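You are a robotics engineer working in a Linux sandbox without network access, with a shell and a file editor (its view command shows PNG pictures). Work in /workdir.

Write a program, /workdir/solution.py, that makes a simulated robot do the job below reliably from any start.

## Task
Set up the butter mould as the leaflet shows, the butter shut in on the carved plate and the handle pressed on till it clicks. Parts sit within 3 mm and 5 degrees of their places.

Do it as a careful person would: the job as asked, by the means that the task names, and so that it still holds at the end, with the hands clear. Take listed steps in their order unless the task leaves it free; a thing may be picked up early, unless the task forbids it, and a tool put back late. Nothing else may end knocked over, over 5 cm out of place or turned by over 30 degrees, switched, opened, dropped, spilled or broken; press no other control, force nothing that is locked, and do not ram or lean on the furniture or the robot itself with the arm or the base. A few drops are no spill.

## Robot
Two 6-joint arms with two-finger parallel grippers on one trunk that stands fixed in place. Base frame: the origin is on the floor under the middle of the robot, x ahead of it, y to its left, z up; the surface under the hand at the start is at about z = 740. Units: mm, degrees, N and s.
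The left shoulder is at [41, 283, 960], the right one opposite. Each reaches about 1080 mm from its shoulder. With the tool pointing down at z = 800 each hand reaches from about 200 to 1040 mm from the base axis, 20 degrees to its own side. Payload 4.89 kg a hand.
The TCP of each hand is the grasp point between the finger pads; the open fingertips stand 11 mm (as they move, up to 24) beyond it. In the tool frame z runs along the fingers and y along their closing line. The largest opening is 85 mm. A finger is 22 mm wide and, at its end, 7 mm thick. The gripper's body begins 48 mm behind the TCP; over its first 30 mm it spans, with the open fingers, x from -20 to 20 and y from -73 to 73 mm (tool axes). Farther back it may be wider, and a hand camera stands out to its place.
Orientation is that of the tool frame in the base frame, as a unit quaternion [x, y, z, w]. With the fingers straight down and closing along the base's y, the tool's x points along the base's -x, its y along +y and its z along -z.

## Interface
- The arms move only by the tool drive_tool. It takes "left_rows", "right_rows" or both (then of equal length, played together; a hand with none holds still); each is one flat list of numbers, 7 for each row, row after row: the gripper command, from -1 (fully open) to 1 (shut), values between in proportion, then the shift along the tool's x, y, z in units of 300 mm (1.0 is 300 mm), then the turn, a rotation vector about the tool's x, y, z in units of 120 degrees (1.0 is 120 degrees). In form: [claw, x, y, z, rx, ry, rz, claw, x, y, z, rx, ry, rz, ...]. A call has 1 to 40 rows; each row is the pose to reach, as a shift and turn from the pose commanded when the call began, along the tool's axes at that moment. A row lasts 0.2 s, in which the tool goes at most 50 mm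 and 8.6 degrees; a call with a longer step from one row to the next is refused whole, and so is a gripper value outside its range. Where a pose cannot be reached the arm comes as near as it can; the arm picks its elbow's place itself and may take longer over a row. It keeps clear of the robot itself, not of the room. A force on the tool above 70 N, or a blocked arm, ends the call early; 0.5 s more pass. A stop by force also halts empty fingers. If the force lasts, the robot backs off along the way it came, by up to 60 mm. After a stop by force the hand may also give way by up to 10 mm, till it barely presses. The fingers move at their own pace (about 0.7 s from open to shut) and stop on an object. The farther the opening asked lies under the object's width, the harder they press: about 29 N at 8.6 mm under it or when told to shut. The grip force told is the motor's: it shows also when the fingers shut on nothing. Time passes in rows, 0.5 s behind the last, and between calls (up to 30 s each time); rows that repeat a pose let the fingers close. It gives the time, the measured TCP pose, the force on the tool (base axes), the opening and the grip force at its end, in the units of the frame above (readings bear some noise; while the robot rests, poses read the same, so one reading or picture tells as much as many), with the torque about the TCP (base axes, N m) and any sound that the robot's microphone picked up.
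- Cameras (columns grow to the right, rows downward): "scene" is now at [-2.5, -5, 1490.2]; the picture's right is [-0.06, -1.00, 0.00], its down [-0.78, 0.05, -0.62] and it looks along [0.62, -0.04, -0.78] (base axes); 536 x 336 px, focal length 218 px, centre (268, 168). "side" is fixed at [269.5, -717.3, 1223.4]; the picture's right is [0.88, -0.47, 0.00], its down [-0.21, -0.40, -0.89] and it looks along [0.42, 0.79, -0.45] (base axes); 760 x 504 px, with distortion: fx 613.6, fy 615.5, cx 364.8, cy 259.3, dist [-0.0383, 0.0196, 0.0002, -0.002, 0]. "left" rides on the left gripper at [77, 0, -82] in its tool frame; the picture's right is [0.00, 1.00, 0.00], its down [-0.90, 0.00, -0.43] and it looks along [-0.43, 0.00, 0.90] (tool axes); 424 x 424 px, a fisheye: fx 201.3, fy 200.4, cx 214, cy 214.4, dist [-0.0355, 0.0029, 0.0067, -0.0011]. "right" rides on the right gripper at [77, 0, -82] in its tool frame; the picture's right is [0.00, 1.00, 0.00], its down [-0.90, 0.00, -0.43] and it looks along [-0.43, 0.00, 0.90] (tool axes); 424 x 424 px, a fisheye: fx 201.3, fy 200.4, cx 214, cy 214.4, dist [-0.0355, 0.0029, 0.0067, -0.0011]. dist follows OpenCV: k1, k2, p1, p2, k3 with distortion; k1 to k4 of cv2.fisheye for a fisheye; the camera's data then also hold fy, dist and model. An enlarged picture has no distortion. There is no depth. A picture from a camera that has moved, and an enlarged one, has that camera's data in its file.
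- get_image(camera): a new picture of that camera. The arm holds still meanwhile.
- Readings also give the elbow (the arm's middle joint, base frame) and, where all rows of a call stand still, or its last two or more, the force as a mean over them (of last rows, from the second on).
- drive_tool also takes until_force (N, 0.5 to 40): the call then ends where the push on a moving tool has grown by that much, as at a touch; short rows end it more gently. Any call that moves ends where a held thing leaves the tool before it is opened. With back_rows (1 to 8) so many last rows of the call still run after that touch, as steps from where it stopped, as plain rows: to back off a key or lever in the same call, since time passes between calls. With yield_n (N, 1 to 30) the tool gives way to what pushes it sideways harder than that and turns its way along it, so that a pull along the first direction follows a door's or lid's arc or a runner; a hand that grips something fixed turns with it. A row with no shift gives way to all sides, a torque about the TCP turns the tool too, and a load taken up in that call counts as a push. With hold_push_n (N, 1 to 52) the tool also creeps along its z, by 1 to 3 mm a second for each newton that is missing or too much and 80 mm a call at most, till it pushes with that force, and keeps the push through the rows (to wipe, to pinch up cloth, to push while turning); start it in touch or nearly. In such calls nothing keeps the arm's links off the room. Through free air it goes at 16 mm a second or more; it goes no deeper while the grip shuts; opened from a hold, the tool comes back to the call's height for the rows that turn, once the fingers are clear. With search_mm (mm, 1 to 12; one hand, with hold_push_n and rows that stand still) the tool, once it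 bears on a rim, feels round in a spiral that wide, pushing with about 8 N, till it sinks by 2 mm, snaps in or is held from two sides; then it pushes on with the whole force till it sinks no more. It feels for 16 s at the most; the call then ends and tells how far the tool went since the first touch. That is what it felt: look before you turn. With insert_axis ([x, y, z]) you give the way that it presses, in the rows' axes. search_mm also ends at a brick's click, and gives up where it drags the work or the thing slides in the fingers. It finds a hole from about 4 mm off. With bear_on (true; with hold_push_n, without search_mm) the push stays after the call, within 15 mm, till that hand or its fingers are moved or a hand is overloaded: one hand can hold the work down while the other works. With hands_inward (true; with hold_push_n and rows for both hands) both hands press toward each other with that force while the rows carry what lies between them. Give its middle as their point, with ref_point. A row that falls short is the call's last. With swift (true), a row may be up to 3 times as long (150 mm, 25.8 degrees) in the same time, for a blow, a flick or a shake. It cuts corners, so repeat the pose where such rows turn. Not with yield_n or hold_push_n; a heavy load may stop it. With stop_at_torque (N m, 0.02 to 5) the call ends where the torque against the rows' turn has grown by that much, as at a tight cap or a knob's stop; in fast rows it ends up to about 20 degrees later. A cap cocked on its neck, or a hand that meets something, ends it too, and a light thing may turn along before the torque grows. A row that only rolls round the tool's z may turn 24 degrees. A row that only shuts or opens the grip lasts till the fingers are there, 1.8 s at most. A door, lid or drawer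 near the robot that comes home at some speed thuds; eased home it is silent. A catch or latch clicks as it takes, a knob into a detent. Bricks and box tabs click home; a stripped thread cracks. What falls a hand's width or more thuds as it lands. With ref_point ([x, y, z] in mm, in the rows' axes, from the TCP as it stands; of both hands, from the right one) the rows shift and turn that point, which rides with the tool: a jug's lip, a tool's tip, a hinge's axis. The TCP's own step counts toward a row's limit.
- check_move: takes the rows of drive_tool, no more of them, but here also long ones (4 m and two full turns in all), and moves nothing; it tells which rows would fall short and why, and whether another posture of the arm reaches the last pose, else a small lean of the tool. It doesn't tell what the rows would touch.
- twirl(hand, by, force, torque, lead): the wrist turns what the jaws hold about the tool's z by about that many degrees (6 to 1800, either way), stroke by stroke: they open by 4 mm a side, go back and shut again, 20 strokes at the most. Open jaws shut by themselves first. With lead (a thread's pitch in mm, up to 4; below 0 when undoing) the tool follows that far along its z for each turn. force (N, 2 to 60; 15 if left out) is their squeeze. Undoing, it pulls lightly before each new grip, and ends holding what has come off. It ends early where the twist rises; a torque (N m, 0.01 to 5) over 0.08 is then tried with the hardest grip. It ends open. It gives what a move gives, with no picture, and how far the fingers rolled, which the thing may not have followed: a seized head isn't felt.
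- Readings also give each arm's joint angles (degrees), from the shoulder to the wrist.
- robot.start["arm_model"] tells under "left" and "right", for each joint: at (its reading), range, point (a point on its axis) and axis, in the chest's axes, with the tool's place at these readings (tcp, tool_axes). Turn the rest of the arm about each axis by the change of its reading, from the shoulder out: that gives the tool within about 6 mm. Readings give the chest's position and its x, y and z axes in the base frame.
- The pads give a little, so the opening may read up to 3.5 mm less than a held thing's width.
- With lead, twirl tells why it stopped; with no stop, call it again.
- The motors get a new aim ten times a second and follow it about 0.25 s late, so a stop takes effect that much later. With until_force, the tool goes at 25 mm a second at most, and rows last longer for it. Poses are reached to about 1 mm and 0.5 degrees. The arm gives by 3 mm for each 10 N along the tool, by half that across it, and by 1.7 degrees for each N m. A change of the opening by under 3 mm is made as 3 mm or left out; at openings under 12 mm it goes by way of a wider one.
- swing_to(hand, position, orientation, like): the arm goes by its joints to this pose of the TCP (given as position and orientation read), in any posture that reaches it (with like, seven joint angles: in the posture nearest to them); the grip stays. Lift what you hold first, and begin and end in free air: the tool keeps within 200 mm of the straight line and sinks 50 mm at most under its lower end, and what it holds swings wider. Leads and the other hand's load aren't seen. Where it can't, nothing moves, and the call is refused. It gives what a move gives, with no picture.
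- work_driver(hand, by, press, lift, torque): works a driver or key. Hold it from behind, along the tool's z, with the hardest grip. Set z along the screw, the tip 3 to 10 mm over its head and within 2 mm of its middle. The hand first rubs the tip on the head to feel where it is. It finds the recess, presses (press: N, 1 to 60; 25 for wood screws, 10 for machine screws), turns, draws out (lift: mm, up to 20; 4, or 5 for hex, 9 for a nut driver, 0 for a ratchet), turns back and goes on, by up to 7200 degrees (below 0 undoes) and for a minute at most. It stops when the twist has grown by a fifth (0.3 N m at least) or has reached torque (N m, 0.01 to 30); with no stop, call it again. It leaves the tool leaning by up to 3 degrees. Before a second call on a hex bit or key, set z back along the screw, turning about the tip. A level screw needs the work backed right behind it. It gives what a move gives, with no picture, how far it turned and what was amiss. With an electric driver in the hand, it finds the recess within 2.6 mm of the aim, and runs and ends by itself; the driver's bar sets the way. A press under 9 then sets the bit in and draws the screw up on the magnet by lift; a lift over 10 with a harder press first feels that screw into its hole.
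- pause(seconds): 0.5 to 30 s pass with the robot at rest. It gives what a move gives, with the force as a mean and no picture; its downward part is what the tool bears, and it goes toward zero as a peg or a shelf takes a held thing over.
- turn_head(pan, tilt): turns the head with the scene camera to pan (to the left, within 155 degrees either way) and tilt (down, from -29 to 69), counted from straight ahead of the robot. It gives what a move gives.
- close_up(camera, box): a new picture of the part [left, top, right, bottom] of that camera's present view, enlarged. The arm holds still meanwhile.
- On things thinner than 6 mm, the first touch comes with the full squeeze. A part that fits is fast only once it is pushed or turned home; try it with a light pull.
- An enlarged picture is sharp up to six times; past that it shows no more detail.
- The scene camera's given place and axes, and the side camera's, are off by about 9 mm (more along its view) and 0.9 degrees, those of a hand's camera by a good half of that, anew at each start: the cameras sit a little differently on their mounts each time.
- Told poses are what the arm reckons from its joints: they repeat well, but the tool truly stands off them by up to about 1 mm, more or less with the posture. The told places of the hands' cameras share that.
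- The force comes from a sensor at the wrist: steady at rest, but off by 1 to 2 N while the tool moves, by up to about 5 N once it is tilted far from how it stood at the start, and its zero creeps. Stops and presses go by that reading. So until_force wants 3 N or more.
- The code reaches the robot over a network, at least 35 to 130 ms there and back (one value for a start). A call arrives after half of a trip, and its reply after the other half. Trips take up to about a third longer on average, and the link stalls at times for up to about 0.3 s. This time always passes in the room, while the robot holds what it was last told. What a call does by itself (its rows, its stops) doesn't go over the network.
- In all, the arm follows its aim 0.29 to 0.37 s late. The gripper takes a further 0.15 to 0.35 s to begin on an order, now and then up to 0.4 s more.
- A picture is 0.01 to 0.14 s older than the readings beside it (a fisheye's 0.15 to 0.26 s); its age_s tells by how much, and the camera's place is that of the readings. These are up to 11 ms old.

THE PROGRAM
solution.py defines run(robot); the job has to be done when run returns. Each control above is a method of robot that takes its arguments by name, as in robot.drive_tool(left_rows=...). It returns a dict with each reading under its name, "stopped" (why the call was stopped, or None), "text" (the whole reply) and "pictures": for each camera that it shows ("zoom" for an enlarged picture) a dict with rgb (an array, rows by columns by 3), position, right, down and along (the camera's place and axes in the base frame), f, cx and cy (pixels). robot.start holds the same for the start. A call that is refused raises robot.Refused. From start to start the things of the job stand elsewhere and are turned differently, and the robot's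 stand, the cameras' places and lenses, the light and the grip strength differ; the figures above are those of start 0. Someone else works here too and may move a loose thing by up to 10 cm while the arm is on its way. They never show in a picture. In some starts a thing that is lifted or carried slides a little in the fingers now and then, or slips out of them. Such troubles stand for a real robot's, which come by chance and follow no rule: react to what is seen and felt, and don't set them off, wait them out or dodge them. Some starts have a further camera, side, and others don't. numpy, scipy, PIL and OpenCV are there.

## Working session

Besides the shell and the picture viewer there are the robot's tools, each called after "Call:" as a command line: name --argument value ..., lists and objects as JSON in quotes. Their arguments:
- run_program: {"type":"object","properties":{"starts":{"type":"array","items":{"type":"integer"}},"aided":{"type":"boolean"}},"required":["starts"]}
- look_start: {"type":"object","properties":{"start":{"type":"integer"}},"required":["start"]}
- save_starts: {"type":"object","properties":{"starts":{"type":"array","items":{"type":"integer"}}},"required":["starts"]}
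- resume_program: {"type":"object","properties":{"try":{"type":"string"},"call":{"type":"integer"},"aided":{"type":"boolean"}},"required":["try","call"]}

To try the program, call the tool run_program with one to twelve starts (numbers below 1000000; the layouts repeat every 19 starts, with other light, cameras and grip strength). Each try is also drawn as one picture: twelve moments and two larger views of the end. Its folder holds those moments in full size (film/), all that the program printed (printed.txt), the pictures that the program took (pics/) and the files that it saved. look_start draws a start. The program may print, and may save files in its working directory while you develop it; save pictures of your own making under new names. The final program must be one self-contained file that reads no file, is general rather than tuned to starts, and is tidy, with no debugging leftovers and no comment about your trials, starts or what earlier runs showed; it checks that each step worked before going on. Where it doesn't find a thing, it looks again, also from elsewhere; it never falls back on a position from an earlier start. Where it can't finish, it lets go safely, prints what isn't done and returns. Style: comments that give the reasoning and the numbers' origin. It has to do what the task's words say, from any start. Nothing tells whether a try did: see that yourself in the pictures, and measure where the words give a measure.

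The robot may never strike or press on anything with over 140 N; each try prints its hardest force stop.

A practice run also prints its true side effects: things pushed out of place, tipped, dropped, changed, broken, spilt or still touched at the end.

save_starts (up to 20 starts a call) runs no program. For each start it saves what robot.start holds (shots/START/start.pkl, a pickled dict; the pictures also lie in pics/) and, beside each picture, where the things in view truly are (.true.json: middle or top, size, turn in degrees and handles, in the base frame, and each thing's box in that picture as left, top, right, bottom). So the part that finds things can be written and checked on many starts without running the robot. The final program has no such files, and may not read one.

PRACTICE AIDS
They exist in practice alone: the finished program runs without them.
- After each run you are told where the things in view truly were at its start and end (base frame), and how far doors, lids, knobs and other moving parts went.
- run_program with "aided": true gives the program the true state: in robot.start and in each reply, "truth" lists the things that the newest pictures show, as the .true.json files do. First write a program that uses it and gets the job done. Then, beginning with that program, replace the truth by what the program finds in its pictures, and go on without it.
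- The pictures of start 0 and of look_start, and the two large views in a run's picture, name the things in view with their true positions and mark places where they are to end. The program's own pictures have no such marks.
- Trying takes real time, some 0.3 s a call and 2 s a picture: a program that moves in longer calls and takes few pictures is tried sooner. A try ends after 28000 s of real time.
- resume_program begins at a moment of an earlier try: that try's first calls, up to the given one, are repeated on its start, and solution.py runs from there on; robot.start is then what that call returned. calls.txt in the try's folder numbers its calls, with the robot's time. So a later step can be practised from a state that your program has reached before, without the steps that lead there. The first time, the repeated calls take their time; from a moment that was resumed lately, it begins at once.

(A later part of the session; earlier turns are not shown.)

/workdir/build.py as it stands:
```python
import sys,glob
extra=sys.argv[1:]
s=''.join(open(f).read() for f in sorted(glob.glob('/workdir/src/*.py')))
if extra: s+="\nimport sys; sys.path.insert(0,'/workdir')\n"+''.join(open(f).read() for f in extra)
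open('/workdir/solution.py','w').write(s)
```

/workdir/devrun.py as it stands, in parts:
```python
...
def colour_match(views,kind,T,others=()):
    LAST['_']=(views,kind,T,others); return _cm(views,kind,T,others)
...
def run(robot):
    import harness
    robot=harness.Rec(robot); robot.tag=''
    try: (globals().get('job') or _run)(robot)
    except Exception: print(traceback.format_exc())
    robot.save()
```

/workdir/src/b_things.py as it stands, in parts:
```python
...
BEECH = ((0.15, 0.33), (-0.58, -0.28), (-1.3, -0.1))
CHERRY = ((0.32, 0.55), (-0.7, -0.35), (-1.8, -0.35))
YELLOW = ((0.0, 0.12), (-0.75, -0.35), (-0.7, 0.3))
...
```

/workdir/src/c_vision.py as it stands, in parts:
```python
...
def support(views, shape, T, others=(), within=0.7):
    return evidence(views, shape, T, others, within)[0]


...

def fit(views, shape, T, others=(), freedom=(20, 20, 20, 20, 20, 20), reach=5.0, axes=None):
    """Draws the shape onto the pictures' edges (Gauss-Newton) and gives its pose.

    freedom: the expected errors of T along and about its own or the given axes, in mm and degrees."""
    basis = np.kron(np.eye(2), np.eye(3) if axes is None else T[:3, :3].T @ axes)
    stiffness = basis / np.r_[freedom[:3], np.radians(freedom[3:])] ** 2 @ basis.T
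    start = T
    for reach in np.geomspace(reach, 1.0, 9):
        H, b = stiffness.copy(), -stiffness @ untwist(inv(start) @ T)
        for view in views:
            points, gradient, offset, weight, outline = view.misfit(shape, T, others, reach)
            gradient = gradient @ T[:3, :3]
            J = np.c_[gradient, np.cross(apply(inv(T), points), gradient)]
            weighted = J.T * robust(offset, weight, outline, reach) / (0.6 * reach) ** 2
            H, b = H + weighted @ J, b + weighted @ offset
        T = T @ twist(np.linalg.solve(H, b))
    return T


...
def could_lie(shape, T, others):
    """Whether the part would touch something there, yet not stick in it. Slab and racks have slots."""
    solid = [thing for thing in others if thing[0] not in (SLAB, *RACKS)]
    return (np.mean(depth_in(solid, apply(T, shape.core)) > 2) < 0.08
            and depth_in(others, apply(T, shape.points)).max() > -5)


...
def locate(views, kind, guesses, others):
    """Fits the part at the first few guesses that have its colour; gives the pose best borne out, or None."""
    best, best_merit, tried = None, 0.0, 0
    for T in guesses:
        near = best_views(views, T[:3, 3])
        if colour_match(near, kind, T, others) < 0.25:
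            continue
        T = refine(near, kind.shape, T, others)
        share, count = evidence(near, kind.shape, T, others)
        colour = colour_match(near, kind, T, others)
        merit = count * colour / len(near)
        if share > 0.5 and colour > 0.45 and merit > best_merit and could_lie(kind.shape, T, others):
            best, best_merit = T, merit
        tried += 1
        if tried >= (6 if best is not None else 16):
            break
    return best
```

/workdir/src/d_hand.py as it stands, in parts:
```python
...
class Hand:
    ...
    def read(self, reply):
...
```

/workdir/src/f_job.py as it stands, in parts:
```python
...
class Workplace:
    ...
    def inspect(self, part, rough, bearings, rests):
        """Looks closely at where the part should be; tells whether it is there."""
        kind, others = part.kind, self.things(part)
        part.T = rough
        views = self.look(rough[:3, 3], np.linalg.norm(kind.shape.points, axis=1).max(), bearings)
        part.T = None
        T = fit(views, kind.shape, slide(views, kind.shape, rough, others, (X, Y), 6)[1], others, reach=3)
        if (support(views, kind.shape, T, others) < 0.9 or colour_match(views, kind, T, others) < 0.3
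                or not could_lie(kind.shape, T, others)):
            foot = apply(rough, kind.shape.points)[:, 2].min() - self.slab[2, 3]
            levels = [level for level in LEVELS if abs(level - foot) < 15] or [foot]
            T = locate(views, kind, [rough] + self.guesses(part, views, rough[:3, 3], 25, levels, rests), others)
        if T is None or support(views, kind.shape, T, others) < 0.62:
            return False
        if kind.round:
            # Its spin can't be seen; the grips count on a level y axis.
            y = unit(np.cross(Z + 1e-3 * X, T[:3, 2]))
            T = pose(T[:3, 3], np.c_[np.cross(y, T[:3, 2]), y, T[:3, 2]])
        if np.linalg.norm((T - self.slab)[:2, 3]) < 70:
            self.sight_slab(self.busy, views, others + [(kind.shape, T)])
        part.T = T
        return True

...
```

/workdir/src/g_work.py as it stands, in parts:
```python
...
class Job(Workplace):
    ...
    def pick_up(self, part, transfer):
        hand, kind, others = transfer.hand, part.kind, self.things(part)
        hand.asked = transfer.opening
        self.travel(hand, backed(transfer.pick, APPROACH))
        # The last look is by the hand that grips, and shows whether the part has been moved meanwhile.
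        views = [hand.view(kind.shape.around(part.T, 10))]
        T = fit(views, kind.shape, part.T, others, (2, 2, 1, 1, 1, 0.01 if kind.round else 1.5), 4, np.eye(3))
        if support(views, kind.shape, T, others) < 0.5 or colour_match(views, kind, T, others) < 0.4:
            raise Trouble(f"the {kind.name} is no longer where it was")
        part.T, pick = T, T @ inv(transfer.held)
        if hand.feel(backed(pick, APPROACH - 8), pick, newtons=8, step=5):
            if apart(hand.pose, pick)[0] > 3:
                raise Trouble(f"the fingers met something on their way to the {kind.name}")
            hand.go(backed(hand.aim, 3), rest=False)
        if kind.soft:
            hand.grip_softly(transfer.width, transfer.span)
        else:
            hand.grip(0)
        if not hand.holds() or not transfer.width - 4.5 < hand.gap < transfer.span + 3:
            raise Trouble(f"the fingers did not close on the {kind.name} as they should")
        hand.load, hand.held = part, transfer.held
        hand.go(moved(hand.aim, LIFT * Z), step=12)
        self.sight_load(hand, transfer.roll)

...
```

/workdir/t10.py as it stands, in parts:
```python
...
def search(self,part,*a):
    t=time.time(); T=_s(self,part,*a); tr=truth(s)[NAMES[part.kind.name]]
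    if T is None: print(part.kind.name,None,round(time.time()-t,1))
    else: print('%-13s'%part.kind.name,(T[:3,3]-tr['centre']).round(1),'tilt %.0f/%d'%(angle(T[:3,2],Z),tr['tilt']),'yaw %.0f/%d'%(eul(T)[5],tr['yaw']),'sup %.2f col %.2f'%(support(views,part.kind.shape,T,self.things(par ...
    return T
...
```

View /workdir/v/a.png

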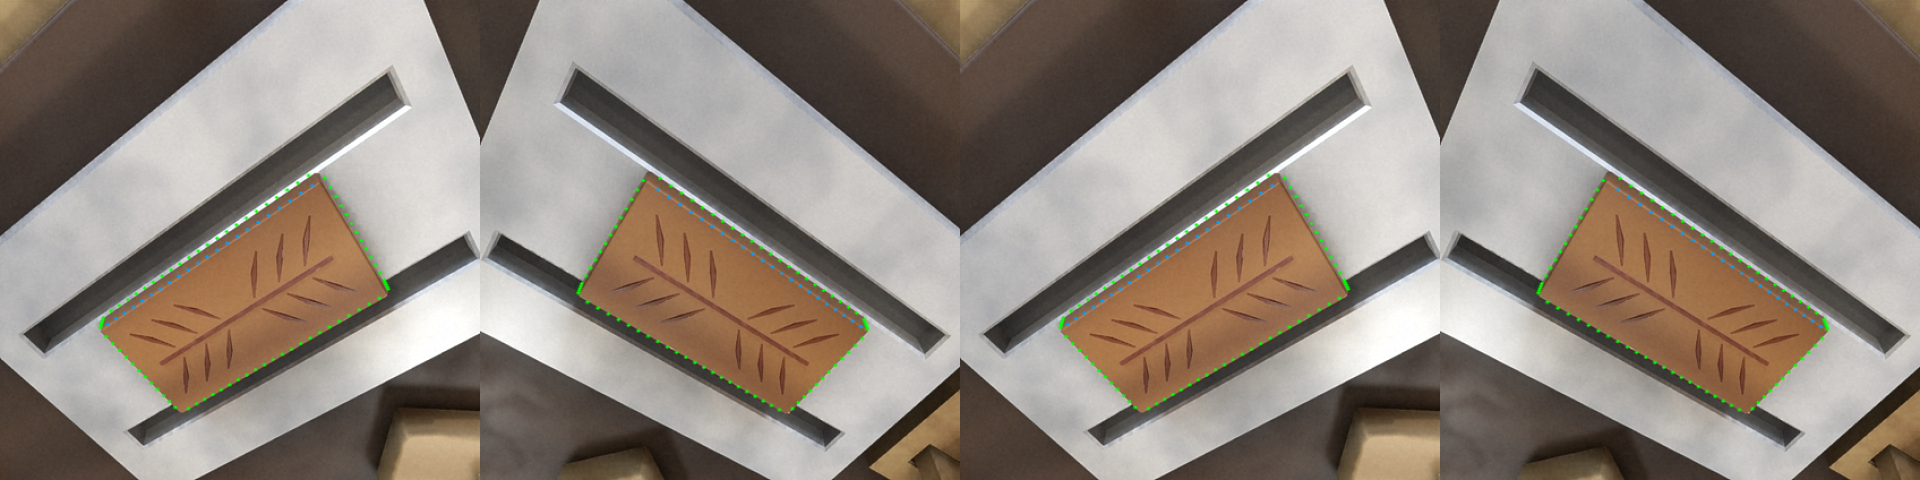

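```bash
cd /workdir && cat > ed.py <<'E'
def sub(f,a,b):
    import glob
    f=glob.glob('/workdir/src/%s*'%f)[0] if len(f)==1 else f
    s=open(f).read(); assert s.count(a)==1,(f,a,s.count(a)); open(f,'w').write(s.replace(a,b))
E
python3 - <<'E'
from ed import sub
sub('b','CHERRY = ((0.32, 0.55), (-0.7, -0.35), (-1.8, -0.35))','CHERRY = ((0.3, 0.55), (-0.7, -0.28), (-1.8, -0.4))')
sub('c','''def fit(views, shape''','''def certainty(views, kind, T, others):
    """Up to 1.3; under 0.85 the part is not there. Gloss and shade can spoil the colour, so it counts less."""
    return support(views, kind.shape, T, others) + 0.3 * colour_match(views, kind, T, others)


def fit(views, shape''')
sub('c','share > 0.5 and colour > 0.45 and','share > 0.5 and colour > 0.3 and')
sub('f','''        if (support(views, kind.shape, T, others) < 0.9 or colour_match(views, kind, T, others) < 0.3
                or not could_lie(kind.shape, T, others)):
''','''        if certainty(views, kind, T, others) < 1.1 or not could_lie(kind.shape, T, others):
''')
sub('f','if T is None or support(views, kind.shape, T, others) < 0.62:','if T is None or certainty(views, kind, T, others) < 0.85:')
sub('g','if support(views, kind.shape, T, others) < 0.5 or colour_match(views, kind, T, others) < 0.4:','if certainty(views, kind, T, others) < 0.85:')
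E
cat > chk.py <<'E'
# chk.py run...: summary of logs
import sys,glob,re
for n in sys.argv[1:]:
    f=glob.glob(f'/workdir/runs/{n}*/printed.txt')[0]; print('==',f)
    for l in open(f):
        l=l.rstrip()
        if re.search(r'sight_slab \[|pick_up gap|(insert|recover|set_down)  cpu|^Looking',l): continue
        m=re.search(r"'sup': ([\d.]+)",l); c=re.search(r"'col': ([\d.]+)",l)
        if 'TROUBLE' not in l and m and float(m[1])>=0.85 and not(c and float(c[1])<0.7) and re.search('sight_load|inspect .* seat\[',l): continue
        print(l[:230])
E
python3 build.py devrun.py
```

```text
(no output)
```

Call:
run_program --starts '[1,2,6]'

```text
start 1: the program ran to its end; ended at 519 s after 271 calls; force stops 0; side effects: mould side0 is still touched; mould end1 is still touched; picture: runs/025_start1/film.png
truly, at the start (base frame, mm): carved plate middle [553.0, 89.0, 751.0], turned 39.0 degrees; long mould side middle [645.0, 150.0, 786.0], turned -90.0 degrees; short mould end middle [770.0, 150.0, 780.0], turned -90.0 degrees; long mould side middle [705.0, 150.0, 786.0], turned -90.0 degrees; short mould end middle [830.0, 150.0, 780.0], turned -90.0 degrees; cold butter pat middle [656.0, -331.0, 769.0], turned -169.0 degrees; mould presser middle [829.0, -15.0, 771.0], turned -40.0 degrees; presser handle middle [459.0, -44.0, 757.0], turned 108.0 degrees; grooved marble slab middle [685.0, -50.0, 765.0], turned -90.0 degrees; butter board middle [735.0, -50.0, 752.0], turned -90.0 degrees
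truly, at the end (base frame, mm): carved plate middle [711.0, -46.0, 780.0], turned 82.0 degrees; long mould side middle [687.0, -42.0, 808.0], turned -97.0 degrees; short mould end middle [709.0, -97.0, 812.0], turned -8.0 degrees; long mould side middle [743.0, -51.0, 801.0], turned -98.0 degrees; short mould end middle [722.0, 4.0, 811.0], turned -8.0 degrees; cold butter pat middle [715.0, -48.0, 806.0], turned -98.0 degrees; mould presser middle [720.0, -46.0, 842.0], turned -98.0 degrees; presser handle middle [459.0, -44.0, 757.0], turned 108.0 degrees; grooved marble slab middle [710.0, -46.0, 765.0], turned -98.0 degrees; butter board middle [736.0, -50.0, 752.0], turned -90.0 degrees
truly, parts that move: linen top drawer slides from 0 (shut) to 230 (open) mm: 0 at the start, 0 to 0 on the way, 0 at the end
ter True seat[-1.5 -0.2 -0.8 0.5 -0.0 -0.5] {'sup': 0.99} cpu 1
227   430 inspect presser True [828.4 -14.6 771.2 0.3 -0.4 140.0] {'sup': 0.99, 'col': 0.99, 'rgb': '0.15 0.22 -0.36 -0.27 -0.53 -0.25'} cpu 0
228   430 plan right seat=True up=[0. 0. 1.] roll=0 w=46 open=70 lean=0 yaw=-40 held=[-0.0 -0.0 13.6 180.0 0.0 0.0] cpu 3
234   445 sight_load held [-0.1 0.1 14.1 179.8 0.0 0.3] [828.9 -14.5 800.6 0.2 -0.5 139.9] {'sup': 0.95} F -2.0 sq 26.5 cpu 0
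234   445 pick_up gap 46.4 26.5 N cpu 1
236   449 sight_load held [-0.1 0.0 14.4 180.0 -0.3 0.3] seat[0.2 0.1 32.8 -0.0 0.2 -0.0] {'sup': 0.92} F -1.6 sq 26.3 cpu 0
237   449 sight_slab [0.5 -0.1 -0.3 -0.0 -0.0 0.0] {'sup': 1.0} cpu 0
239   452 sight_load held [-0.1 0.1 14.5 -180.0 -0.4 0.4] seat[0.5 0.6 17.8 0.0 0.3 0.0] {'sup': 0.98} F -1.4 sq 26.5 cpu 0
240   452 sight_slab [0.3 -0.1 -0.2 -0.0 -0.0 -0.0] {'sup': 1.0} cpu 0
243   456 sight_load held [-0.0 0.0 14.4 -179.9 -0.4 0.3] seat[-0.1 0.1 2.2 0.6 0.3 -0.4] {'sup': 1.0} F -1.7 sq 26.9 cpu 0
244   456 sight_slab [0.4 0.0 -0.1 -0.0 -0.0 0.0] {'sup': 1.0} cpu 0
246   460 insert  cpu 2
250   466 sight_slab [0.0 0.2 0.3 -0.0 0.0 0.1] {'sup': 1.0} cpu 0
250   466 inspect presser True seat[-0.6 0.5 -0.6 -0.3 0.1 -0.3] {'sup': 1.0} cpu 1
254   474 inspect handle True [459.0 -43.0 757.7 0.0 74.1 6.9] {'sup': 0.91, 'col': 1.0, 'rgb': '0.39 0.45 -0.54 -0.43 -0.87 -0.63'} cpu 0
255   474 plan right seat=True up=[0. 0. 1.] roll=0 w=38 open=62 lean=44 yaw=7 held=[9.0 0.0 22.5 180.0 30.0 0.0] cpu 2
258   489 pick_up TROUBLE the fingers met something on their way to the handle {'sup': 0.93, 'col': 0.81, 'rgb': '0.27 0.46 -0.59 -0.19 -1.21 -0.47'}
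Looking again, as the fingers met something on their way to the handle.
260   492 recover  cpu 0
264   498 inspect handle True [459.2 -43.1 757.5 0.0 74.5 7.0] {'sup': 0.93, 'col': 1.0, 'rgb': '0.39 0.44 -0.54 -0.43 -0.84 -0.62'} cpu 0
265   498 plan right seat=True up=[0. 0. 1.] roll=0 w=38 open=62 lean=45 yaw=7 held=[9.0 0.0 22.5 180.0 30.0 0.0] cpu 2
269   516 pick_up TROUBLE the fingers met something on their way to the handle {'sup': 0.89, 'col': 0.8, 'rgb': '0.27 0.47 -0.59 -0.18 -1.22 -0.47'}
Looking again, as the fingers met something on their way to the handle.
271   519 recover  cpu 0
271   519 inspect TROUBLE the right hand has no clear way {}
271   519 find TROUBLE the right hand has no clear way {}
Stopping, as the right hand has no clear way.
Not done: the handle is not in its seat; the handle is not pressed on.

start 2: the program ran to its end; ended at 658 s after 336 calls; force stops 0; side effects: none; picture: runs/025_start2/film.png
truly, at the start (base frame, mm): carved plate middle [696.0, -134.0, 761.0], turned 168.0 degrees; long mould side middle [745.0, 250.0, 786.0], turned -90.0 degrees; short mould end middle [870.0, 250.0, 780.0], turned -90.0 degrees; long mould side middle [805.0, 250.0, 786.0], turned -90.0 degrees; short mould end middle [930.0, 250.0, 780.0], turned -90.0 degrees; cold butter pat middle [834.0, -92.0, 769.0], turned 14.0 degrees; mould presser middle [951.0, -215.0, 771.0], turned 180.0 degrees; presser handle middle [895.0, 13.0, 773.0], turned -144.0 degrees; grooved marble slab middle [785.0, 50.0, 765.0], turned -90.0 degrees; butter board middle [835.0, 50.0, 752.0], turned -90.0 degrees
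truly, at the end (base frame, mm): carved plate middle [785.0, 50.0, 779.0], turned 89.0 degrees; long mould side middle [756.0, 49.0, 800.0], turned -90.0 degrees; short mould end middle [785.0, -2.0, 806.0], turned 180.0 degrees; long mould side middle [814.0, 49.0, 800.0], turned -90.0 degrees; short mould end middle [785.0, 100.0, 806.0], turned 180.0 degrees; cold butter pat middle [785.0, 47.0, 805.0], turned 90.0 degrees; mould presser middle [785.0, 49.0, 841.0], turned 89.0 degrees; presser handle middle [785.0, 49.0, 865.0], turned -131.0 degrees
truly, parts that move: linen top drawer slides from 0 (shut) to 230 (open) mm: 0 at the start, 0 to 0 on the way, 0 at the end; linen second drawer slides from 0 (shut) to 230 (open) mm: -0 at the start, -0 to -0 on the way, -0 at the end
: 0.91} F -1.1 sq 29.8 cpu 0
282   565 pick_up gap 46.5 29.8 N cpu 1
284   571 sight_load held [0.5 0.3 14.8 -180.0 -0.1 -0.3] seat[0.2 0.0 30.3 -0.2 0.9 0.5] {'sup': 0.94} F -0.9 sq 29.6 cpu 1
285   571 sight_slab [0.3 -0.5 -0.4 -0.0 0.0 -0.0] {'sup': 1.0} cpu 0
287   573 sight_load held [0.4 0.2 15.1 179.9 -0.4 -0.5] seat[0.1 0.1 18.1 0.3 0.1 0.2] {'sup': 0.99} F -0.4 sq 29.7 cpu 0
288   573 sight_slab [0.4 -0.2 -0.5 -0.0 0.0 0.0] {'sup': 1.0} cpu 0
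291   578 sight_load held [0.2 0.2 15.3 179.9 -0.5 -0.5] seat[-0.4 -0.1 0.8 0.3 0.2 -0.3] {'sup': 0.96} F -0.5 sq 29.2 cpu 0
292   578 sight_slab [0.5 -0.2 -0.4 -0.0 0.0 -0.0] {'sup': 1.0} cpu 0
294   581 insert  cpu 2
298   588 sight_slab [0.4 -0.0 -0.1 0.0 0.0 0.0] {'sup': 1.0} cpu 0
298   588 inspect presser True seat[-0.3 0.3 -1.1 -0.2 -0.0 -0.8] {'sup': 1.0} cpu 1
303   600 inspect handle True [894.7 13.3 773.2 0.0 3.1 167.1] {'sup': 0.97, 'col': 1.0, 'rgb': '0.36 0.47 -0.49 -0.31 -1.09 -0.61'} cpu 0
304   600 plan left seat=True up=[0. 0. 1.] roll=0 w=38 open=62 lean=3 yaw=2 held=[0.0 0.0 14.5 180.0 0.0 0.0] cpu 3
310   615 sight_load held [0.6 0.1 14.6 -179.8 1.0 0.0] [894.5 13.8 803.3 0.1 1.7 167.3] {'sup': 0.94} F -0.6 sq 29.5 cpu 0
310   615 pick_up gap 37.5 29.5 N cpu 1
312   619 sight_load held [1.4 0.2 13.5 -179.7 0.9 0.0] seat[-1.1 -0.1 38.7 -0.0 0.1 179.9] {'sup': 0.87} F -0.5 sq 29.4 cpu 1
313   619 sight_slab [0.1 -0.1 -0.4 -0.0 -0.0 0.0] {'sup': 1.0} cpu 0
315   622 sight_load held [1.2 0.2 13.7 -179.6 1.0 0.0] seat[-0.1 -0.6 21.7 0.0 0.0 179.9] {'sup': 0.95} F -0.4 sq 29.6 cpu 1
316   622 sight_slab [-0.0 -0.1 -0.4 -0.0 -0.0 0.0] {'sup': 1.0} cpu 0
319   627 sight_load held [1.2 0.2 13.9 -179.6 1.2 0.0] seat[-0.1 -0.3 1.2 -0.0 -0.1 179.9] {'sup': 0.91} F 1.4 sq 29.7 cpu 1
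320   627 sight_slab [-0.1 0.0 -0.4 -0.0 -0.0 0.0] {'sup': 1.0} cpu 0
322   630 insert  cpu 2
326   637 sight_slab [-0.3 -0.0 -0.5 -0.0 0.0 0.2] {'sup': 0.97} cpu 0
326   637 inspect handle True seat[0.6 -0.3 0.3 0.0 0.4 52.3] {'sup': 0.97} cpu 0
   [330] heard: snap
331   647 press True cpu 0
335   653 sight_slab [-0.2 0.1 -0.2 -0.0 -0.0 -0.0] {'sup': 1.0} cpu 0
335   653 astray ['seat[0.0 -0.4 -0.8 -0.7 0.0 -0.5]', 'seat[-0.7 -0.1 -0.9 0.8 -0.0 0.1]', 'seat[-0.7 -0.2 -1.0 0.6 0.0 0.0]', 'seat[0.5 -1.2 -1.0 -0.2 0.6 0.1]', 'seat[0.3 -0.4 -1.3 0.1 0.2 -0.2]', 'seat[-2.3 -1.4 -0.8 0.3 -0.2 -0.2]', 'seat[-0.4 -0.3 -1.2 -0.9 0.2 -0.6]', 'seat[1.0 -0.6 -1.2 0.3 0.0 52.3]'] cpu 1
The mould is set up and the handle has clicked.

start 6: the program ran to its end; ended at 323 s after 135 calls; force stops 0; side effects: none; picture: runs/025_start6/film.png
truly, at the start (base frame, mm): carved plate middle [607.0, -226.0, 761.0], turned -52.0 degrees; long mould side middle [645.0, 250.0, 786.0], turned -90.0 degrees; short mould end middle [770.0, 250.0, 780.0], turned -90.0 degrees; long mould side middle [705.0, 250.0, 786.0], turned -90.0 degrees; short mould end middle [830.0, 250.0, 780.0], turned -90.0 degrees; cold butter pat middle [715.0, -135.0, 769.0], turned -90.0 degrees; mould presser middle [833.0, -40.0, 771.0], turned -98.0 degrees; presser handle middle [829.0, 50.0, 773.0], turned 12.0 degrees; grooved marble slab middle [685.0, 50.0, 765.0], turned -90.0 degrees; butter board middle [735.0, 50.0, 752.0], turned -90.0 degrees
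truly, at the end (base frame, mm): carved plate middle [685.0, 50.0, 779.0], turned -90.0 degrees; long mould side middle [645.0, 250.0, 786.0], turned -90.0 degrees; short mould end middle [770.0, 250.0, 780.0], turned -90.0 degrees; long mould side middle [705.0, 250.0, 786.0], turned -90.0 degrees; short mould end middle [830.0, 250.0, 780.0], turned -90.0 degrees; cold butter pat middle [715.0, -135.0, 769.0], turned -90.0 degrees; mould presser middle [833.0, -40.0, 771.0], turned -98.0 degrees; presser handle middle [829.0, 50.0, 773.0], turned 12.0 degrees; butter board middle [735.0, 50.0, 752.0], turned -90.0 degrees; grooved marble slab middle [685.0, 50.0, 765.0], turned -90.0 degrees; butter mould leaflet middle [1053.0, 105.0, 873.0], turned -98.0 degrees; pastry board middle [730.0, 50.0, 534.0], turned -90.0 degrees
truly, parts that move: linen top drawer slides from 0 (shut) to 230 (open) mm: 0 at the start, 0 to 0 on the way, 0 at the end
 did not close on the long side as they should.
100   224 recover  cpu 0
104   233 inspect long side True [573.1 154.2 765.9 154.9 -1.4 90.5] {'sup': 0.86, 'col': 0.96, 'rgb': '0.17 0.22 -0.34 -0.27 -1.27 -0.63'} cpu 0
105   233 plan left seat=False up=[1. 0. 0.] roll=0 w=10 open=34 lean=37 yaw=83 held=[-18.0 -0.0 35.9 0.0 30.0 -180.0] cpu 0
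109   242 pick_up TROUBLE the fingers did not close on the long side as they should {'sup': 0.7, 'col': 0.88, 'rgb': '0.17 0.22 -0.34 -0.28 -1.42 -0.77'}
Looking again, as the fingers did not close on the long side as they should.
111   244 recover  cpu 0
115   253 inspect long side False None {'sup': 0.86, 'col': 0.2, 'rgb': '0.14 0.23 -0.24 -0.09 -1.38 -0.86'} cpu 9
123   281 inspect long side True [672.1 269.1 829.3 90.5 63.9 -0.1] {'sup': 0.62, 'col': 0.97, 'rgb': '0.28 0.33 -0.49 -0.40 -1.28 -0.89'} cpu 12
124   281 plan left seat=True up=[0. 0. 1.] roll=0 w=10 open=20 lean=58 yaw=-77 held=[9.0 0.0 43.9 180.0 -36.0 180.0] cpu 0
126   299 pick_up TROUBLE the long side is no longer where it was {'sup': 0.35, 'col': 0.55, 'rgb': '0.02 0.36 -0.55 -0.04 -1.57 -0.33'}
Looking again, as the long side is no longer where it was.
128   302 recover  cpu 0
132   310 inspect long side True [700.7 249.6 796.9 -3.3 0.0 89.8] {'sup': 0.64, 'col': 0.98, 'rgb': '0.19 0.33 -0.50 -0.32 -1.12 -0.32'} cpu 9
133   310 plan left seat=True up=[0. 0. 1.] roll=0 w=10 open=34 lean=3 yaw=90 held=[0.0 0.0 35.9 180.0 0.0 180.0] cpu 0
135   323 pick_up TROUBLE the long side is no longer where it was {'sup': 0.35, 'col': 1.0, 'rgb': '0.18 0.26 -0.38 -0.31 -0.76 -0.21'}
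Traceback (most recent call last):
  File "solution.py", line 1568, in g
    out=f(self,*a,**k)
  File "solution.py", line 1357, in pick_up
    raise Trouble(f"the {kind.name} is no longer where it was")
<run_path>.Trouble: the long side is no longer where it was

During handling of the above exception, another exception occurred:

Traceback (most recent call last):
  File "solution.py", line 1622, in run
    try: (globals().get('job') or _run)(robot)
         ~~~~~~~~~~~~~~~~~~~~~~~~~~~~~~^^^^^^^
  File "solution.py", line 1545, in run
    job.work()
    ~~~~~~~~^^
  File "solution.py", line 1525, in work
    self.put_in(part)
    ~~~~~~~~~~~^^^^^^
  File "solution.py", line 1475, in put_in
    self.pick_up(part, transfer)
    ~~~~~~~~~~~~^^^^^^^^^^^^^^^^
  File "solution.py", line 1573, in g
    if NT[0]>LIMIT: raise Enough()
                    ^^^^^^^^^^^^^^
<run_path>.Enough
```

```bash
cd /workdir && python3 chk.py 025_start1 025_start2 025_start6
```

```text
== /workdir/runs/025_start1/printed.txt
 11    22 calibrate right True [3.4 -0.0 3.3 -0.0 0.3 0.2] slab [684.5 -49.7 778.4 0.0 0.0 -0.1] white [180.  182.  184.5] cpu 1
 18    39 calibrate left True [3.5 -0.4 -1.8 0.2 -0.1 0.1] slab [684.7 -49.7 778.9 0.0 0.0 -0.1] white [182. 176. 182.] cpu 0
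 35    68 take_stock board [50.3 -0.4 -38.1 0.0 -0.0 -0.0] leaflet [243.2 -91.4 -38.0 0.0 0.0 1.0] carved plate[553.1 89.9 752.4 -2.9 -1.3 39.3] butter[655.2 -330.4 769.0 -0.0 0.5 10.6] presser[828.5 -14.9 771.1 -0.1 -0.6 140.1] h
 40   101 inspect carved plate True [553.0 89.8 751.7 -2.5 -3.0 39.3] {'sup': 0.97, 'col': 0.94, 'rgb': '0.36 0.43 -0.47 -0.40 -0.73 -0.45'} cpu 0
 41   101 plan left seat=True up=[0. 0. 1.] roll=0 w=46 open=70 lean=4 yaw=39 held=[0.0 0.0 23.6 180.0 0.0 180.0] cpu 3
 67   145 inspect long side True [704.9 150.2 786.2 -0.1 -0.1 90.1] {'sup': 0.94, 'col': 0.98, 'rgb': '0.18 0.33 -0.50 -0.32 -1.00 -0.15'} cpu 1
 68   145 plan left seat=True up=[0. 0. 1.] roll=0 w=10 open=34 lean=0 yaw=-90 held=[-0.0 -0.0 35.9 180.0 0.0 0.0] cpu 2
 94   192 inspect long side True [644.7 150.4 786.7 -0.1 0.0 90.1] {'sup': 0.88, 'col': 1.0, 'rgb': '0.18 0.22 -0.41 -0.33 -0.25 -0.11'} cpu 0
 95   192 plan left seat=True up=[0. 0. 1.] roll=0 w=10 open=34 lean=0 yaw=-90 held=[-0.0 -0.0 35.9 180.0 0.0 0.0] cpu 0
121   237 inspect short end True [769.9 150.3 780.6 -0.4 -0.2 90.0] {'sup': 1.0, 'col': 1.0, 'rgb': '0.35 0.43 -0.57 -0.37 -0.77 -0.51'} cpu 0
122   237 plan left seat=True up=[0. 0. 1.] roll=0 w=10 open=34 lean=0 yaw=-90 held=[-0.0 0.0 29.9 180.0 0.0 0.0] cpu 1
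150   291 inspect short end True [829.7 150.1 781.1 -0.3 -0.2 90.1] {'sup': 0.98, 'col': 1.0, 'rgb': '0.36 0.46 -0.58 -0.36 -0.86 -0.63'} cpu 1
151   291 plan left seat=True up=[0. 0. 1.] roll=0 w=10 open=34 lean=0 yaw=-90 held=[-0.0 0.0 29.9 180.0 0.0 0.0] cpu 0
177   337 astray ['seat[-0.5 -0.2 -0.5 0.0 -0.3 0.4]', 'seat[0.2 -0.1 -0.4 0.2 -0.2 0.0]', 'seat[-0.1 -0.1 -0.5 0.5 -0.2 0.0]', 'seat[0.0 0.2 -0.8 -0.3 -0.2 179.9]', 'seat[0.2 -0.3 -0.4 0.1 -0.0 -179.8]'] cpu 1
182   348 inspect butter True [655.9 -330.7 768.6 -0.2 0.1 10.5] {'sup': 1.0, 'col': 0.98, 'rgb': '0.08 0.10 -0.51 -0.39 -0.06 0.07'} cpu 0
183   348 plan right seat=True up=[0. 0. 1.] roll=0 w=45 open=69 lean=0 yaw=11 held=[-0.0 0.0 23.7 180.0 0.0 180.0] cpu 1
185   352 pick_up TROUBLE the butter is no longer where it was {'sup': 0.1, 'col': 0.19, 'rgb': '0.07 0.20 -0.35 -0.05 -1.21 -0.52'}
191   361 inspect butter False None {'sup': 0.13, 'col': 0.24, 'rgb': '0.15 0.21 -0.33 -0.16 -1.06 -0.25'} cpu 7
199   386 inspect butter True [701.4 -292.8 769.0 0.1 0.1 7.5] {'sup': 1.0, 'col': 0.94, 'rgb': '0.08 0.10 -0.51 -0.39 -0.10 0.08'} cpu 0
200   386 plan right seat=True up=[0. 0. 1.] roll=0 w=45 open=69 lean=0 yaw=7 held=[-0.0 0.0 23.7 180.0 0.0 180.0] cpu 0
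207   398 sight_load held [-0.9 0.1 26.3 -179.8 2.1 -179.7] [702.1 -292.4 796.3 0.1 -2.0 7.3] {'sup': 0.8} F -2.9 sq 2.9 cpu 0
227   430 inspect presser True [828.4 -14.6 771.2 0.3 -0.4 140.0] {'sup': 0.99, 'col': 0.99, 'rgb': '0.15 0.22 -0.36 -0.27 -0.53 -0.25'} cpu 0
228   430 plan right seat=True up=[0. 0. 1.] roll=0 w=46 open=70 lean=0 yaw=-40 held=[-0.0 -0.0 13.6 180.0 0.0 0.0] cpu 3
254   474 inspect handle True [459.0 -43.0 757.7 0.0 74.1 6.9] {'sup': 0.91, 'col': 1.0, 'rgb': '0.39 0.45 -0.54 -0.43 -0.87 -0.63'} cpu 0
255   474 plan right seat=True up=[0. 0. 1.] roll=0 w=38 open=62 lean=44 yaw=7 held=[9.0 0.0 22.5 180.0 30.0 0.0] cpu 2
258   489 pick_up TROUBLE the fingers met something on their way to the handle {'sup': 0.93, 'col': 0.81, 'rgb': '0.27 0.46 -0.59 -0.19 -1.21 -0.47'}
264   498 inspect handle True [459.2 -43.1 757.5 0.0 74.5 7.0] {'sup': 0.93, 'col': 1.0, 'rgb': '0.39 0.44 -0.54 -0.43 -0.84 -0.62'} cpu 0
265   498 plan right seat=True up=[0. 0. 1.] roll=0 w=38 open=62 lean=45 yaw=7 held=[9.0 0.0 22.5 180.0 30.0 0.0] cpu 2
269   516 pick_up TROUBLE the fingers met something on their way to the handle {'sup': 0.89, 'col': 0.8, 'rgb': '0.27 0.47 -0.59 -0.18 -1.22 -0.47'}
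271   519 inspect TROUBLE the right hand has no clear way {}
271   519 find TROUBLE the right hand has no clear way {}
Stopping, as the right hand has no clear way.
Not done: the handle is not in its seat; the handle is not pressed on.
== /workdir/runs/025_start2/printed.txt
 11    23 calibrate left True [-0.7 -5.3 -0.7 0.4 0.1 -0.0] slab [784.0 50.4 779.7 0.0 0.0 -0.0] white [170. 164. 164.] cpu 1
 18    39 calibrate right True [-3.5 -2.5 2.7 0.3 -0.7 0.4] slab [785.0 49.7 779.3 0.0 -0.0 -0.1] white [180. 175. 177.] cpu 1
 35    71 take_stock board [50.1 -0.0 -38.0 0.0 0.0 0.1] leaflet [297.2 61.6 -38.0 0.0 0.0 4.4] carved plate[696.4 -133.9 761.7 -0.4 -0.1 167.6] butter[834.0 -92.3 769.9 -0.6 0.0 14.1] presser[951.0 -215.6 754.7 -179.2 -0.3 179.3]
 40   104 inspect carved plate True [695.9 -134.2 761.7 -0.2 0.3 167.4] {'sup': 1.0, 'col': 1.0, 'rgb': '0.32 0.39 -0.43 -0.35 -0.72 -0.43'} cpu 0
 41   104 plan right seat=True up=[0. 0. 1.] roll=0 w=46 open=70 lean=0 yaw=-13 held=[-0.0 0.0 23.6 180.0 0.0 0.0] cpu 3
 68   151 inspect long side True [803.5 250.1 786.4 1.2 0.1 89.9] {'sup': 0.92, 'col': 0.98, 'rgb': '0.19 0.33 -0.48 -0.32 -1.05 -0.19'} cpu 0
 69   151 plan left seat=True up=[0. 0. 1.] roll=0 w=10 open=34 lean=1 yaw=90 held=[0.0 0.0 35.9 180.0 0.0 180.0] cpu 1
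 80   169 sight_load held [0.2 0.3 36.5 179.9 0.1 -180.0] seat[0.1 -0.1 18.3 0.2 -0.2 0.0] {'sup': 0.81} F 0.2 sq 29.7 cpu 1
 84   176 sight_load held [0.4 0.3 36.3 179.9 0.1 180.0] seat[-0.5 -0.1 -0.8 -0.3 -0.1 0.1] {'sup': 0.84} F 3.3 sq 29.3 cpu 0
 95   196 inspect long side True [743.8 250.2 786.3 0.4 0.0 89.9] {'sup': 0.92, 'col': 1.0, 'rgb': '0.18 0.22 -0.38 -0.31 -0.36 -0.21'} cpu 0
 96   196 plan left seat=True up=[0. 0. 1.] roll=0 w=10 open=34 lean=0 yaw=90 held=[0.0 0.0 35.9 180.0 0.0 180.0] cpu 0
122   241 inspect short end True [868.8 250.2 780.9 -0.1 -0.0 89.9] {'sup': 0.99, 'col': 1.0, 'rgb': '0.38 0.43 -0.54 -0.38 -0.89 -0.59'} cpu 0
123   241 plan left seat=True up=[0. 0. 1.] roll=0 w=10 open=34 lean=0 yaw=90 held=[0.0 0.0 29.9 180.0 0.0 180.0] cpu 1
129   252 sight_load held [0.0 0.1 30.1 -179.9 0.3 179.7] [868.6 249.6 810.4 0.2 -0.0 90.4] {'sup': 0.74} F -0.5 sq 29.9 cpu 0
149   285 inspect short end True [928.8 250.2 780.8 0.2 0.0 89.9] {'sup': 0.99, 'col': 1.0, 'rgb': '0.38 0.45 -0.55 -0.36 -0.86 -0.61'} cpu 0
150   285 plan left seat=True up=[0. 0. 1.] roll=0 w=10 open=34 lean=0 yaw=90 held=[0.0 0.0 29.9 180.0 0.0 180.0] cpu 0
176   328 astray ['seat[0.0 -0.4 -0.8 -0.7 0.0 -0.5]', 'seat[-0.5 -0.0 -0.8 1.1 -0.3 0.2]', 'seat[-0.3 -0.1 -0.8 1.1 0.0 0.0]', 'seat[0.5 -0.6 -1.0 -0.2 0.3 0.1]', 'seat[0.2 -0.3 -1.0 0.2 0.2 -0.3]'] cpu 1
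181   340 inspect butter True [834.2 -92.2 770.1 -1.1 -0.6 14.4] {'sup': 0.96, 'col': 1.0, 'rgb': '0.06 0.08 -0.48 -0.38 0.01 0.09'} cpu 0
182   340 plan right seat=True up=[0. 0. 1.] roll=0 w=45 open=55 lean=1 yaw=14 held=[-0.0 0.0 23.7 180.0 0.0 180.0] cpu 1
189   351 sight_load held [-1.3 0.1 26.5 -179.7 2.1 -179.8] [835.1 -91.8 796.6 -0.3 -2.2 13.7] {'sup': 0.8} F -1.8 sq 3.2 cpu 0
209   385 inspect presser True [951.2 -215.3 754.6 179.6 -0.5 179.2] {'sup': 0.89, 'col': 0.99, 'rgb': '0.15 0.22 -0.36 -0.30 -0.54 -0.23'} cpu 0
210   385 plan right seat=False up=[ 0.37  0.   -0.93] roll=16 w=46 open=77 lean=17 yaw=-2 held=[-0.0 -0.0 31.6 -16.1 5.8 -1.7] cpu 9
   [215] stopped in row 3 (right hand): the held thing left the tool
215   407 pick_up TROUBLE the presser slipped out of the fingers {'sup': 0.96, 'col': 0.99, 'rgb': '0.15 0.21 -0.35 -0.29 -0.41 -0.19'}
225   430 inspect presser True [953.2 -216.4 754.8 -179.8 0.5 179.2] {'sup': 0.97, 'col': 0.99, 'rgb': '0.15 0.21 -0.36 -0.29 -0.50 -0.18'} cpu 1
226   430 plan right seat=False up=[-0.37  0.   -0.93] roll=16 w=46 open=77 lean=17 yaw=-2 held=[-0.0 -0.0 31.6 -16.1 5.8 -1.7] cpu 9
   [231] stopped in row 3 (right hand): the held thing left the tool
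232   452 pick_up TROUBLE the presser slipped out of the fingers {'sup': 0.97, 'col': 0.99, 'rgb': '0.15 0.21 -0.35 -0.28 -0.45 -0.22'}
242   474 inspect presser True [956.1 -216.3 754.7 179.7 -0.3 178.6] {'sup': 0.93, 'col': 0.99, 'rgb': '0.15 0.22 -0.37 -0.29 -0.57 -0.23'} cpu 1
243   474 plan right seat=False up=[ 0.37  0.   -0.93] roll=16 w=46 open=77 lean=17 yaw=-2 held=[-9.0 -0.0 33.6 -16.1 5.8 -1.7] cpu 9
   [248] stopped in row 3 (right hand): the held thing left the tool
249   498 pick_up TROUBLE the presser slipped out of the fingers {'sup': 0.97, 'col': 0.99, 'rgb': '0.15 0.21 -0.36 -0.28 -0.57 -0.33'}
259   518 inspect presser True [966.4 -214.3 771.2 -0.2 -0.2 175.5] {'sup': 0.94, 'col': 0.99, 'rgb': '0.15 0.21 -0.37 -0.29 -0.60 -0.25'} cpu 0
260   518 plan right seat=False up=[0. 0. 1.] roll=16 w=46 open=79 lean=20 yaw=-6 held=[-9.0 -0.0 17.6 163.7 11.5 -3.4] cpu 6
275   554 inspect presser True [584.6 -150.1 759.1 0.2 -0.1 179.3] {'sup': 0.94, 'col': 0.99, 'rgb': '0.15 0.21 -0.37 -0.28 -0.45 -0.15'} cpu 0
276   554 plan right seat=True up=[0. 0. 1.] roll=0 w=46 open=70 lean=0 yaw=-1 held=[-0.0 -0.0 11.6 180.0 0.0 0.0] cpu 1
303   600 inspect handle True [894.7 13.3 773.2 0.0 3.1 167.1] {'sup': 0.97, 'col': 1.0, 'rgb': '0.36 0.47 -0.49 -0.31 -1.09 -0.61'} cpu 0
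304   600 plan left seat=True up=[0. 0. 1.] roll=0 w=38 open=62 lean=3 yaw=2 held=[0.0 0.0 14.5 180.0 0.0 0.0] cpu 3
   [330] heard: snap
331   647 press True cpu 0
335   653 astray ['seat[0.0 -0.4 -0.8 -0.7 0.0 -0.5]', 'seat[-0.7 -0.1 -0.9 0.8 -0.0 0.1]', 'seat[-0.7 -0.2 -1.0 0.6 0.0 0.0]', 'seat[0.5 -1.2 -1.0 -0.2 0.6 0.1]', 'seat[0.3 -0.4 -1.3 0.1 0.2 -0.2]', 'seat[-2.3 -1.4 -0.8 0.3 -0.2 
The mould is set up and the handle has clicked.
== /workdir/runs/025_start6/printed.txt
 11    22 calibrate left True [-1.4 2.1 -2.3 -0.5 0.1 -0.5] slab [685.3 49.7 778.5 0.0 -0.0 -0.2] white [195. 201. 207.] cpu 0
 18    38 calibrate right True [-5.5 3.1 3.7 0.2 0.1 -0.3] slab [685.0 49.7 778.6 0.0 -0.0 -0.1] white [207. 202. 201.] cpu 1
 35    69 take_stock board [50.2 -0.0 -38.1 -0.0 -0.0 -0.1] leaflet [276.7 70.1 -38.0 0.0 -0.0 -8.3] carved plate[606.5 -226.2 761.3 0.0 -0.1 127.7] butter[714.9 -135.5 768.8 0.6 0.1 89.9] presser[833.4 -40.6 769.9 0.3 -0.2 82.1] 
 40    99 inspect carved plate True [606.9 -226.1 760.7 -0.7 0.2 127.4] {'sup': 1.0, 'col': 0.96, 'rgb': '0.30 0.37 -0.41 -0.30 -0.74 -0.49'} cpu 0
 41    99 plan right seat=True up=[0. 0. 1.] roll=0 w=46 open=70 lean=1 yaw=-53 held=[-0.0 0.0 23.6 180.0 0.0 0.0] cpu 3
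 68   145 inspect long side True [705.2 249.9 786.1 0.4 0.0 89.8] {'sup': 0.97, 'col': 0.98, 'rgb': '0.18 0.33 -0.50 -0.32 -1.10 -0.28'} cpu 0
 69   145 plan left seat=True up=[0. 0. 1.] roll=0 w=10 open=34 lean=0 yaw=90 held=[0.0 0.0 35.9 180.0 0.0 180.0] cpu 1
   [74] stopped in row 6 (left hand): the held thing left the tool
 74   156 pick_up TROUBLE the long side slipped out of the fingers {'sup': 0.98, 'col': 1.0, 'rgb': '0.18 0.22 -0.37 -0.33 -0.46 -0.18'}
 84   180 inspect long side True [558.7 146.3 773.8 159.5 1.0 89.5] {'sup': 0.55, 'col': 1.0, 'rgb': '0.16 0.18 -0.35 -0.31 -0.26 -0.16'} cpu 7
 85   180 plan left seat=False up=[-1.  0.  0.] roll=0 w=10 open=34 lean=35 yaw=-85 held=[-18.0 0.0 35.9 0.0 -30.0 0.0] cpu 0
 87   192 pick_up TROUBLE the long side is no longer where it was {'sup': 0.32, 'col': 1.0, 'rgb': '0.15 0.18 -0.33 -0.31 -0.38 -0.27'}
 93   202 inspect long side True [566.4 153.8 774.4 155.7 -0.2 90.0] {'sup': 0.77, 'col': 1.0, 'rgb': '0.18 0.21 -0.35 -0.30 -1.04 -0.58'} cpu 10
 94   202 plan left seat=False up=[1. 0. 0.] roll=0 w=10 open=34 lean=38 yaw=83 held=[-18.0 -0.0 35.9 0.0 30.0 -180.0] cpu 0
 98   221 pick_up TROUBLE the fingers did not close on the long side as they should {'sup': 0.63, 'col': 1.0, 'rgb': '0.17 0.20 -0.35 -0.29 -0.98 -0.63'}
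104   233 inspect long side True [573.1 154.2 765.9 154.9 -1.4 90.5] {'sup': 0.86, 'col': 0.96, 'rgb': '0.17 0.22 -0.34 -0.27 -1.27 -0.63'} cpu 0
105   233 plan left seat=False up=[1. 0. 0.] roll=0 w=10 open=34 lean=37 yaw=83 held=[-18.0 -0.0 35.9 0.0 30.0 -180.0] cpu 0
109   242 pick_up TROUBLE the fingers did not close on the long side as they should {'sup': 0.7, 'col': 0.88, 'rgb': '0.17 0.22 -0.34 -0.28 -1.42 -0.77'}
115   253 inspect long side False None {'sup': 0.86, 'col': 0.2, 'rgb': '0.14 0.23 -0.24 -0.09 -1.38 -0.86'} cpu 9
123   281 inspect long side True [672.1 269.1 829.3 90.5 63.9 -0.1] {'sup': 0.62, 'col': 0.97, 'rgb': '0.28 0.33 -0.49 -0.40 -1.28 -0.89'} cpu 12
124   281 plan left seat=True up=[0. 0. 1.] roll=0 w=10 open=20 lean=58 yaw=-77 held=[9.0 0.0 43.9 180.0 -36.0 180.0] cpu 0
126   299 pick_up TROUBLE the long side is no longer where it was {'sup': 0.35, 'col': 0.55, 'rgb': '0.02 0.36 -0.55 -0.04 -1.57 -0.33'}
132   310 inspect long side True [700.7 249.6 796.9 -3.3 0.0 89.8] {'sup': 0.64, 'col': 0.98, 'rgb': '0.19 0.33 -0.50 -0.32 -1.12 -0.32'} cpu 9
133   310 plan left seat=True up=[0. 0. 1.] roll=0 w=10 open=34 lean=3 yaw=90 held=[0.0 0.0 35.9 180.0 0.0 180.0] cpu 0
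135   323 pick_up TROUBLE the long side is no longer where it was {'sup': 0.35, 'col': 1.0, 'rgb': '0.18 0.26 -0.38 -0.31 -0.76 -0.21'}
Traceback (most recent call last):
  File "solution.py", line 1568, in g
    out=f(self,*a,**k)
  File "solution.py", line 1357, in pick_up
    raise Trouble(f"the {kind.name} is no longer where it was")
<run_path>.Trouble: the long side is no longer where it was

During handling of the above exception, another exception occurred:

Traceback (most recent call last):
  File "solution.py", line 1622, in run
    try: (globals().get('job') or _run)(robot)
         ~~~~~~~~~~~~~~~~~~~~~~~~~~~~~~^^^^^^^
  File "solution.py", line 1545, in run
    job.work()
    ~~~~~~~~^^
  File "solution.py", line 1525, in work
    self.put_in(part)
    ~~~~~~~~~~~^^^^^^
  File "solution.py", line 1475, in put_in
    self.pick_up(part, transfer)
    ~~~~~~~~~~~~^^^^^^^^^^^^^^^^
  File "solution.py", line 1573, in g
    if NT[0]>LIMIT: raise Enough()
                    ^^^^^^^^^^^^^^
<run_path>.Enough
/workdir/chk.py:9: SyntaxWarning: invalid escape sequence '\['
  if 'TROUBLE' not in l and m and float(m[1])>=0.85 and not(c and float(c[1])<0.7) and re.search('sight_load|inspect .* seat\[',l): continue
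```

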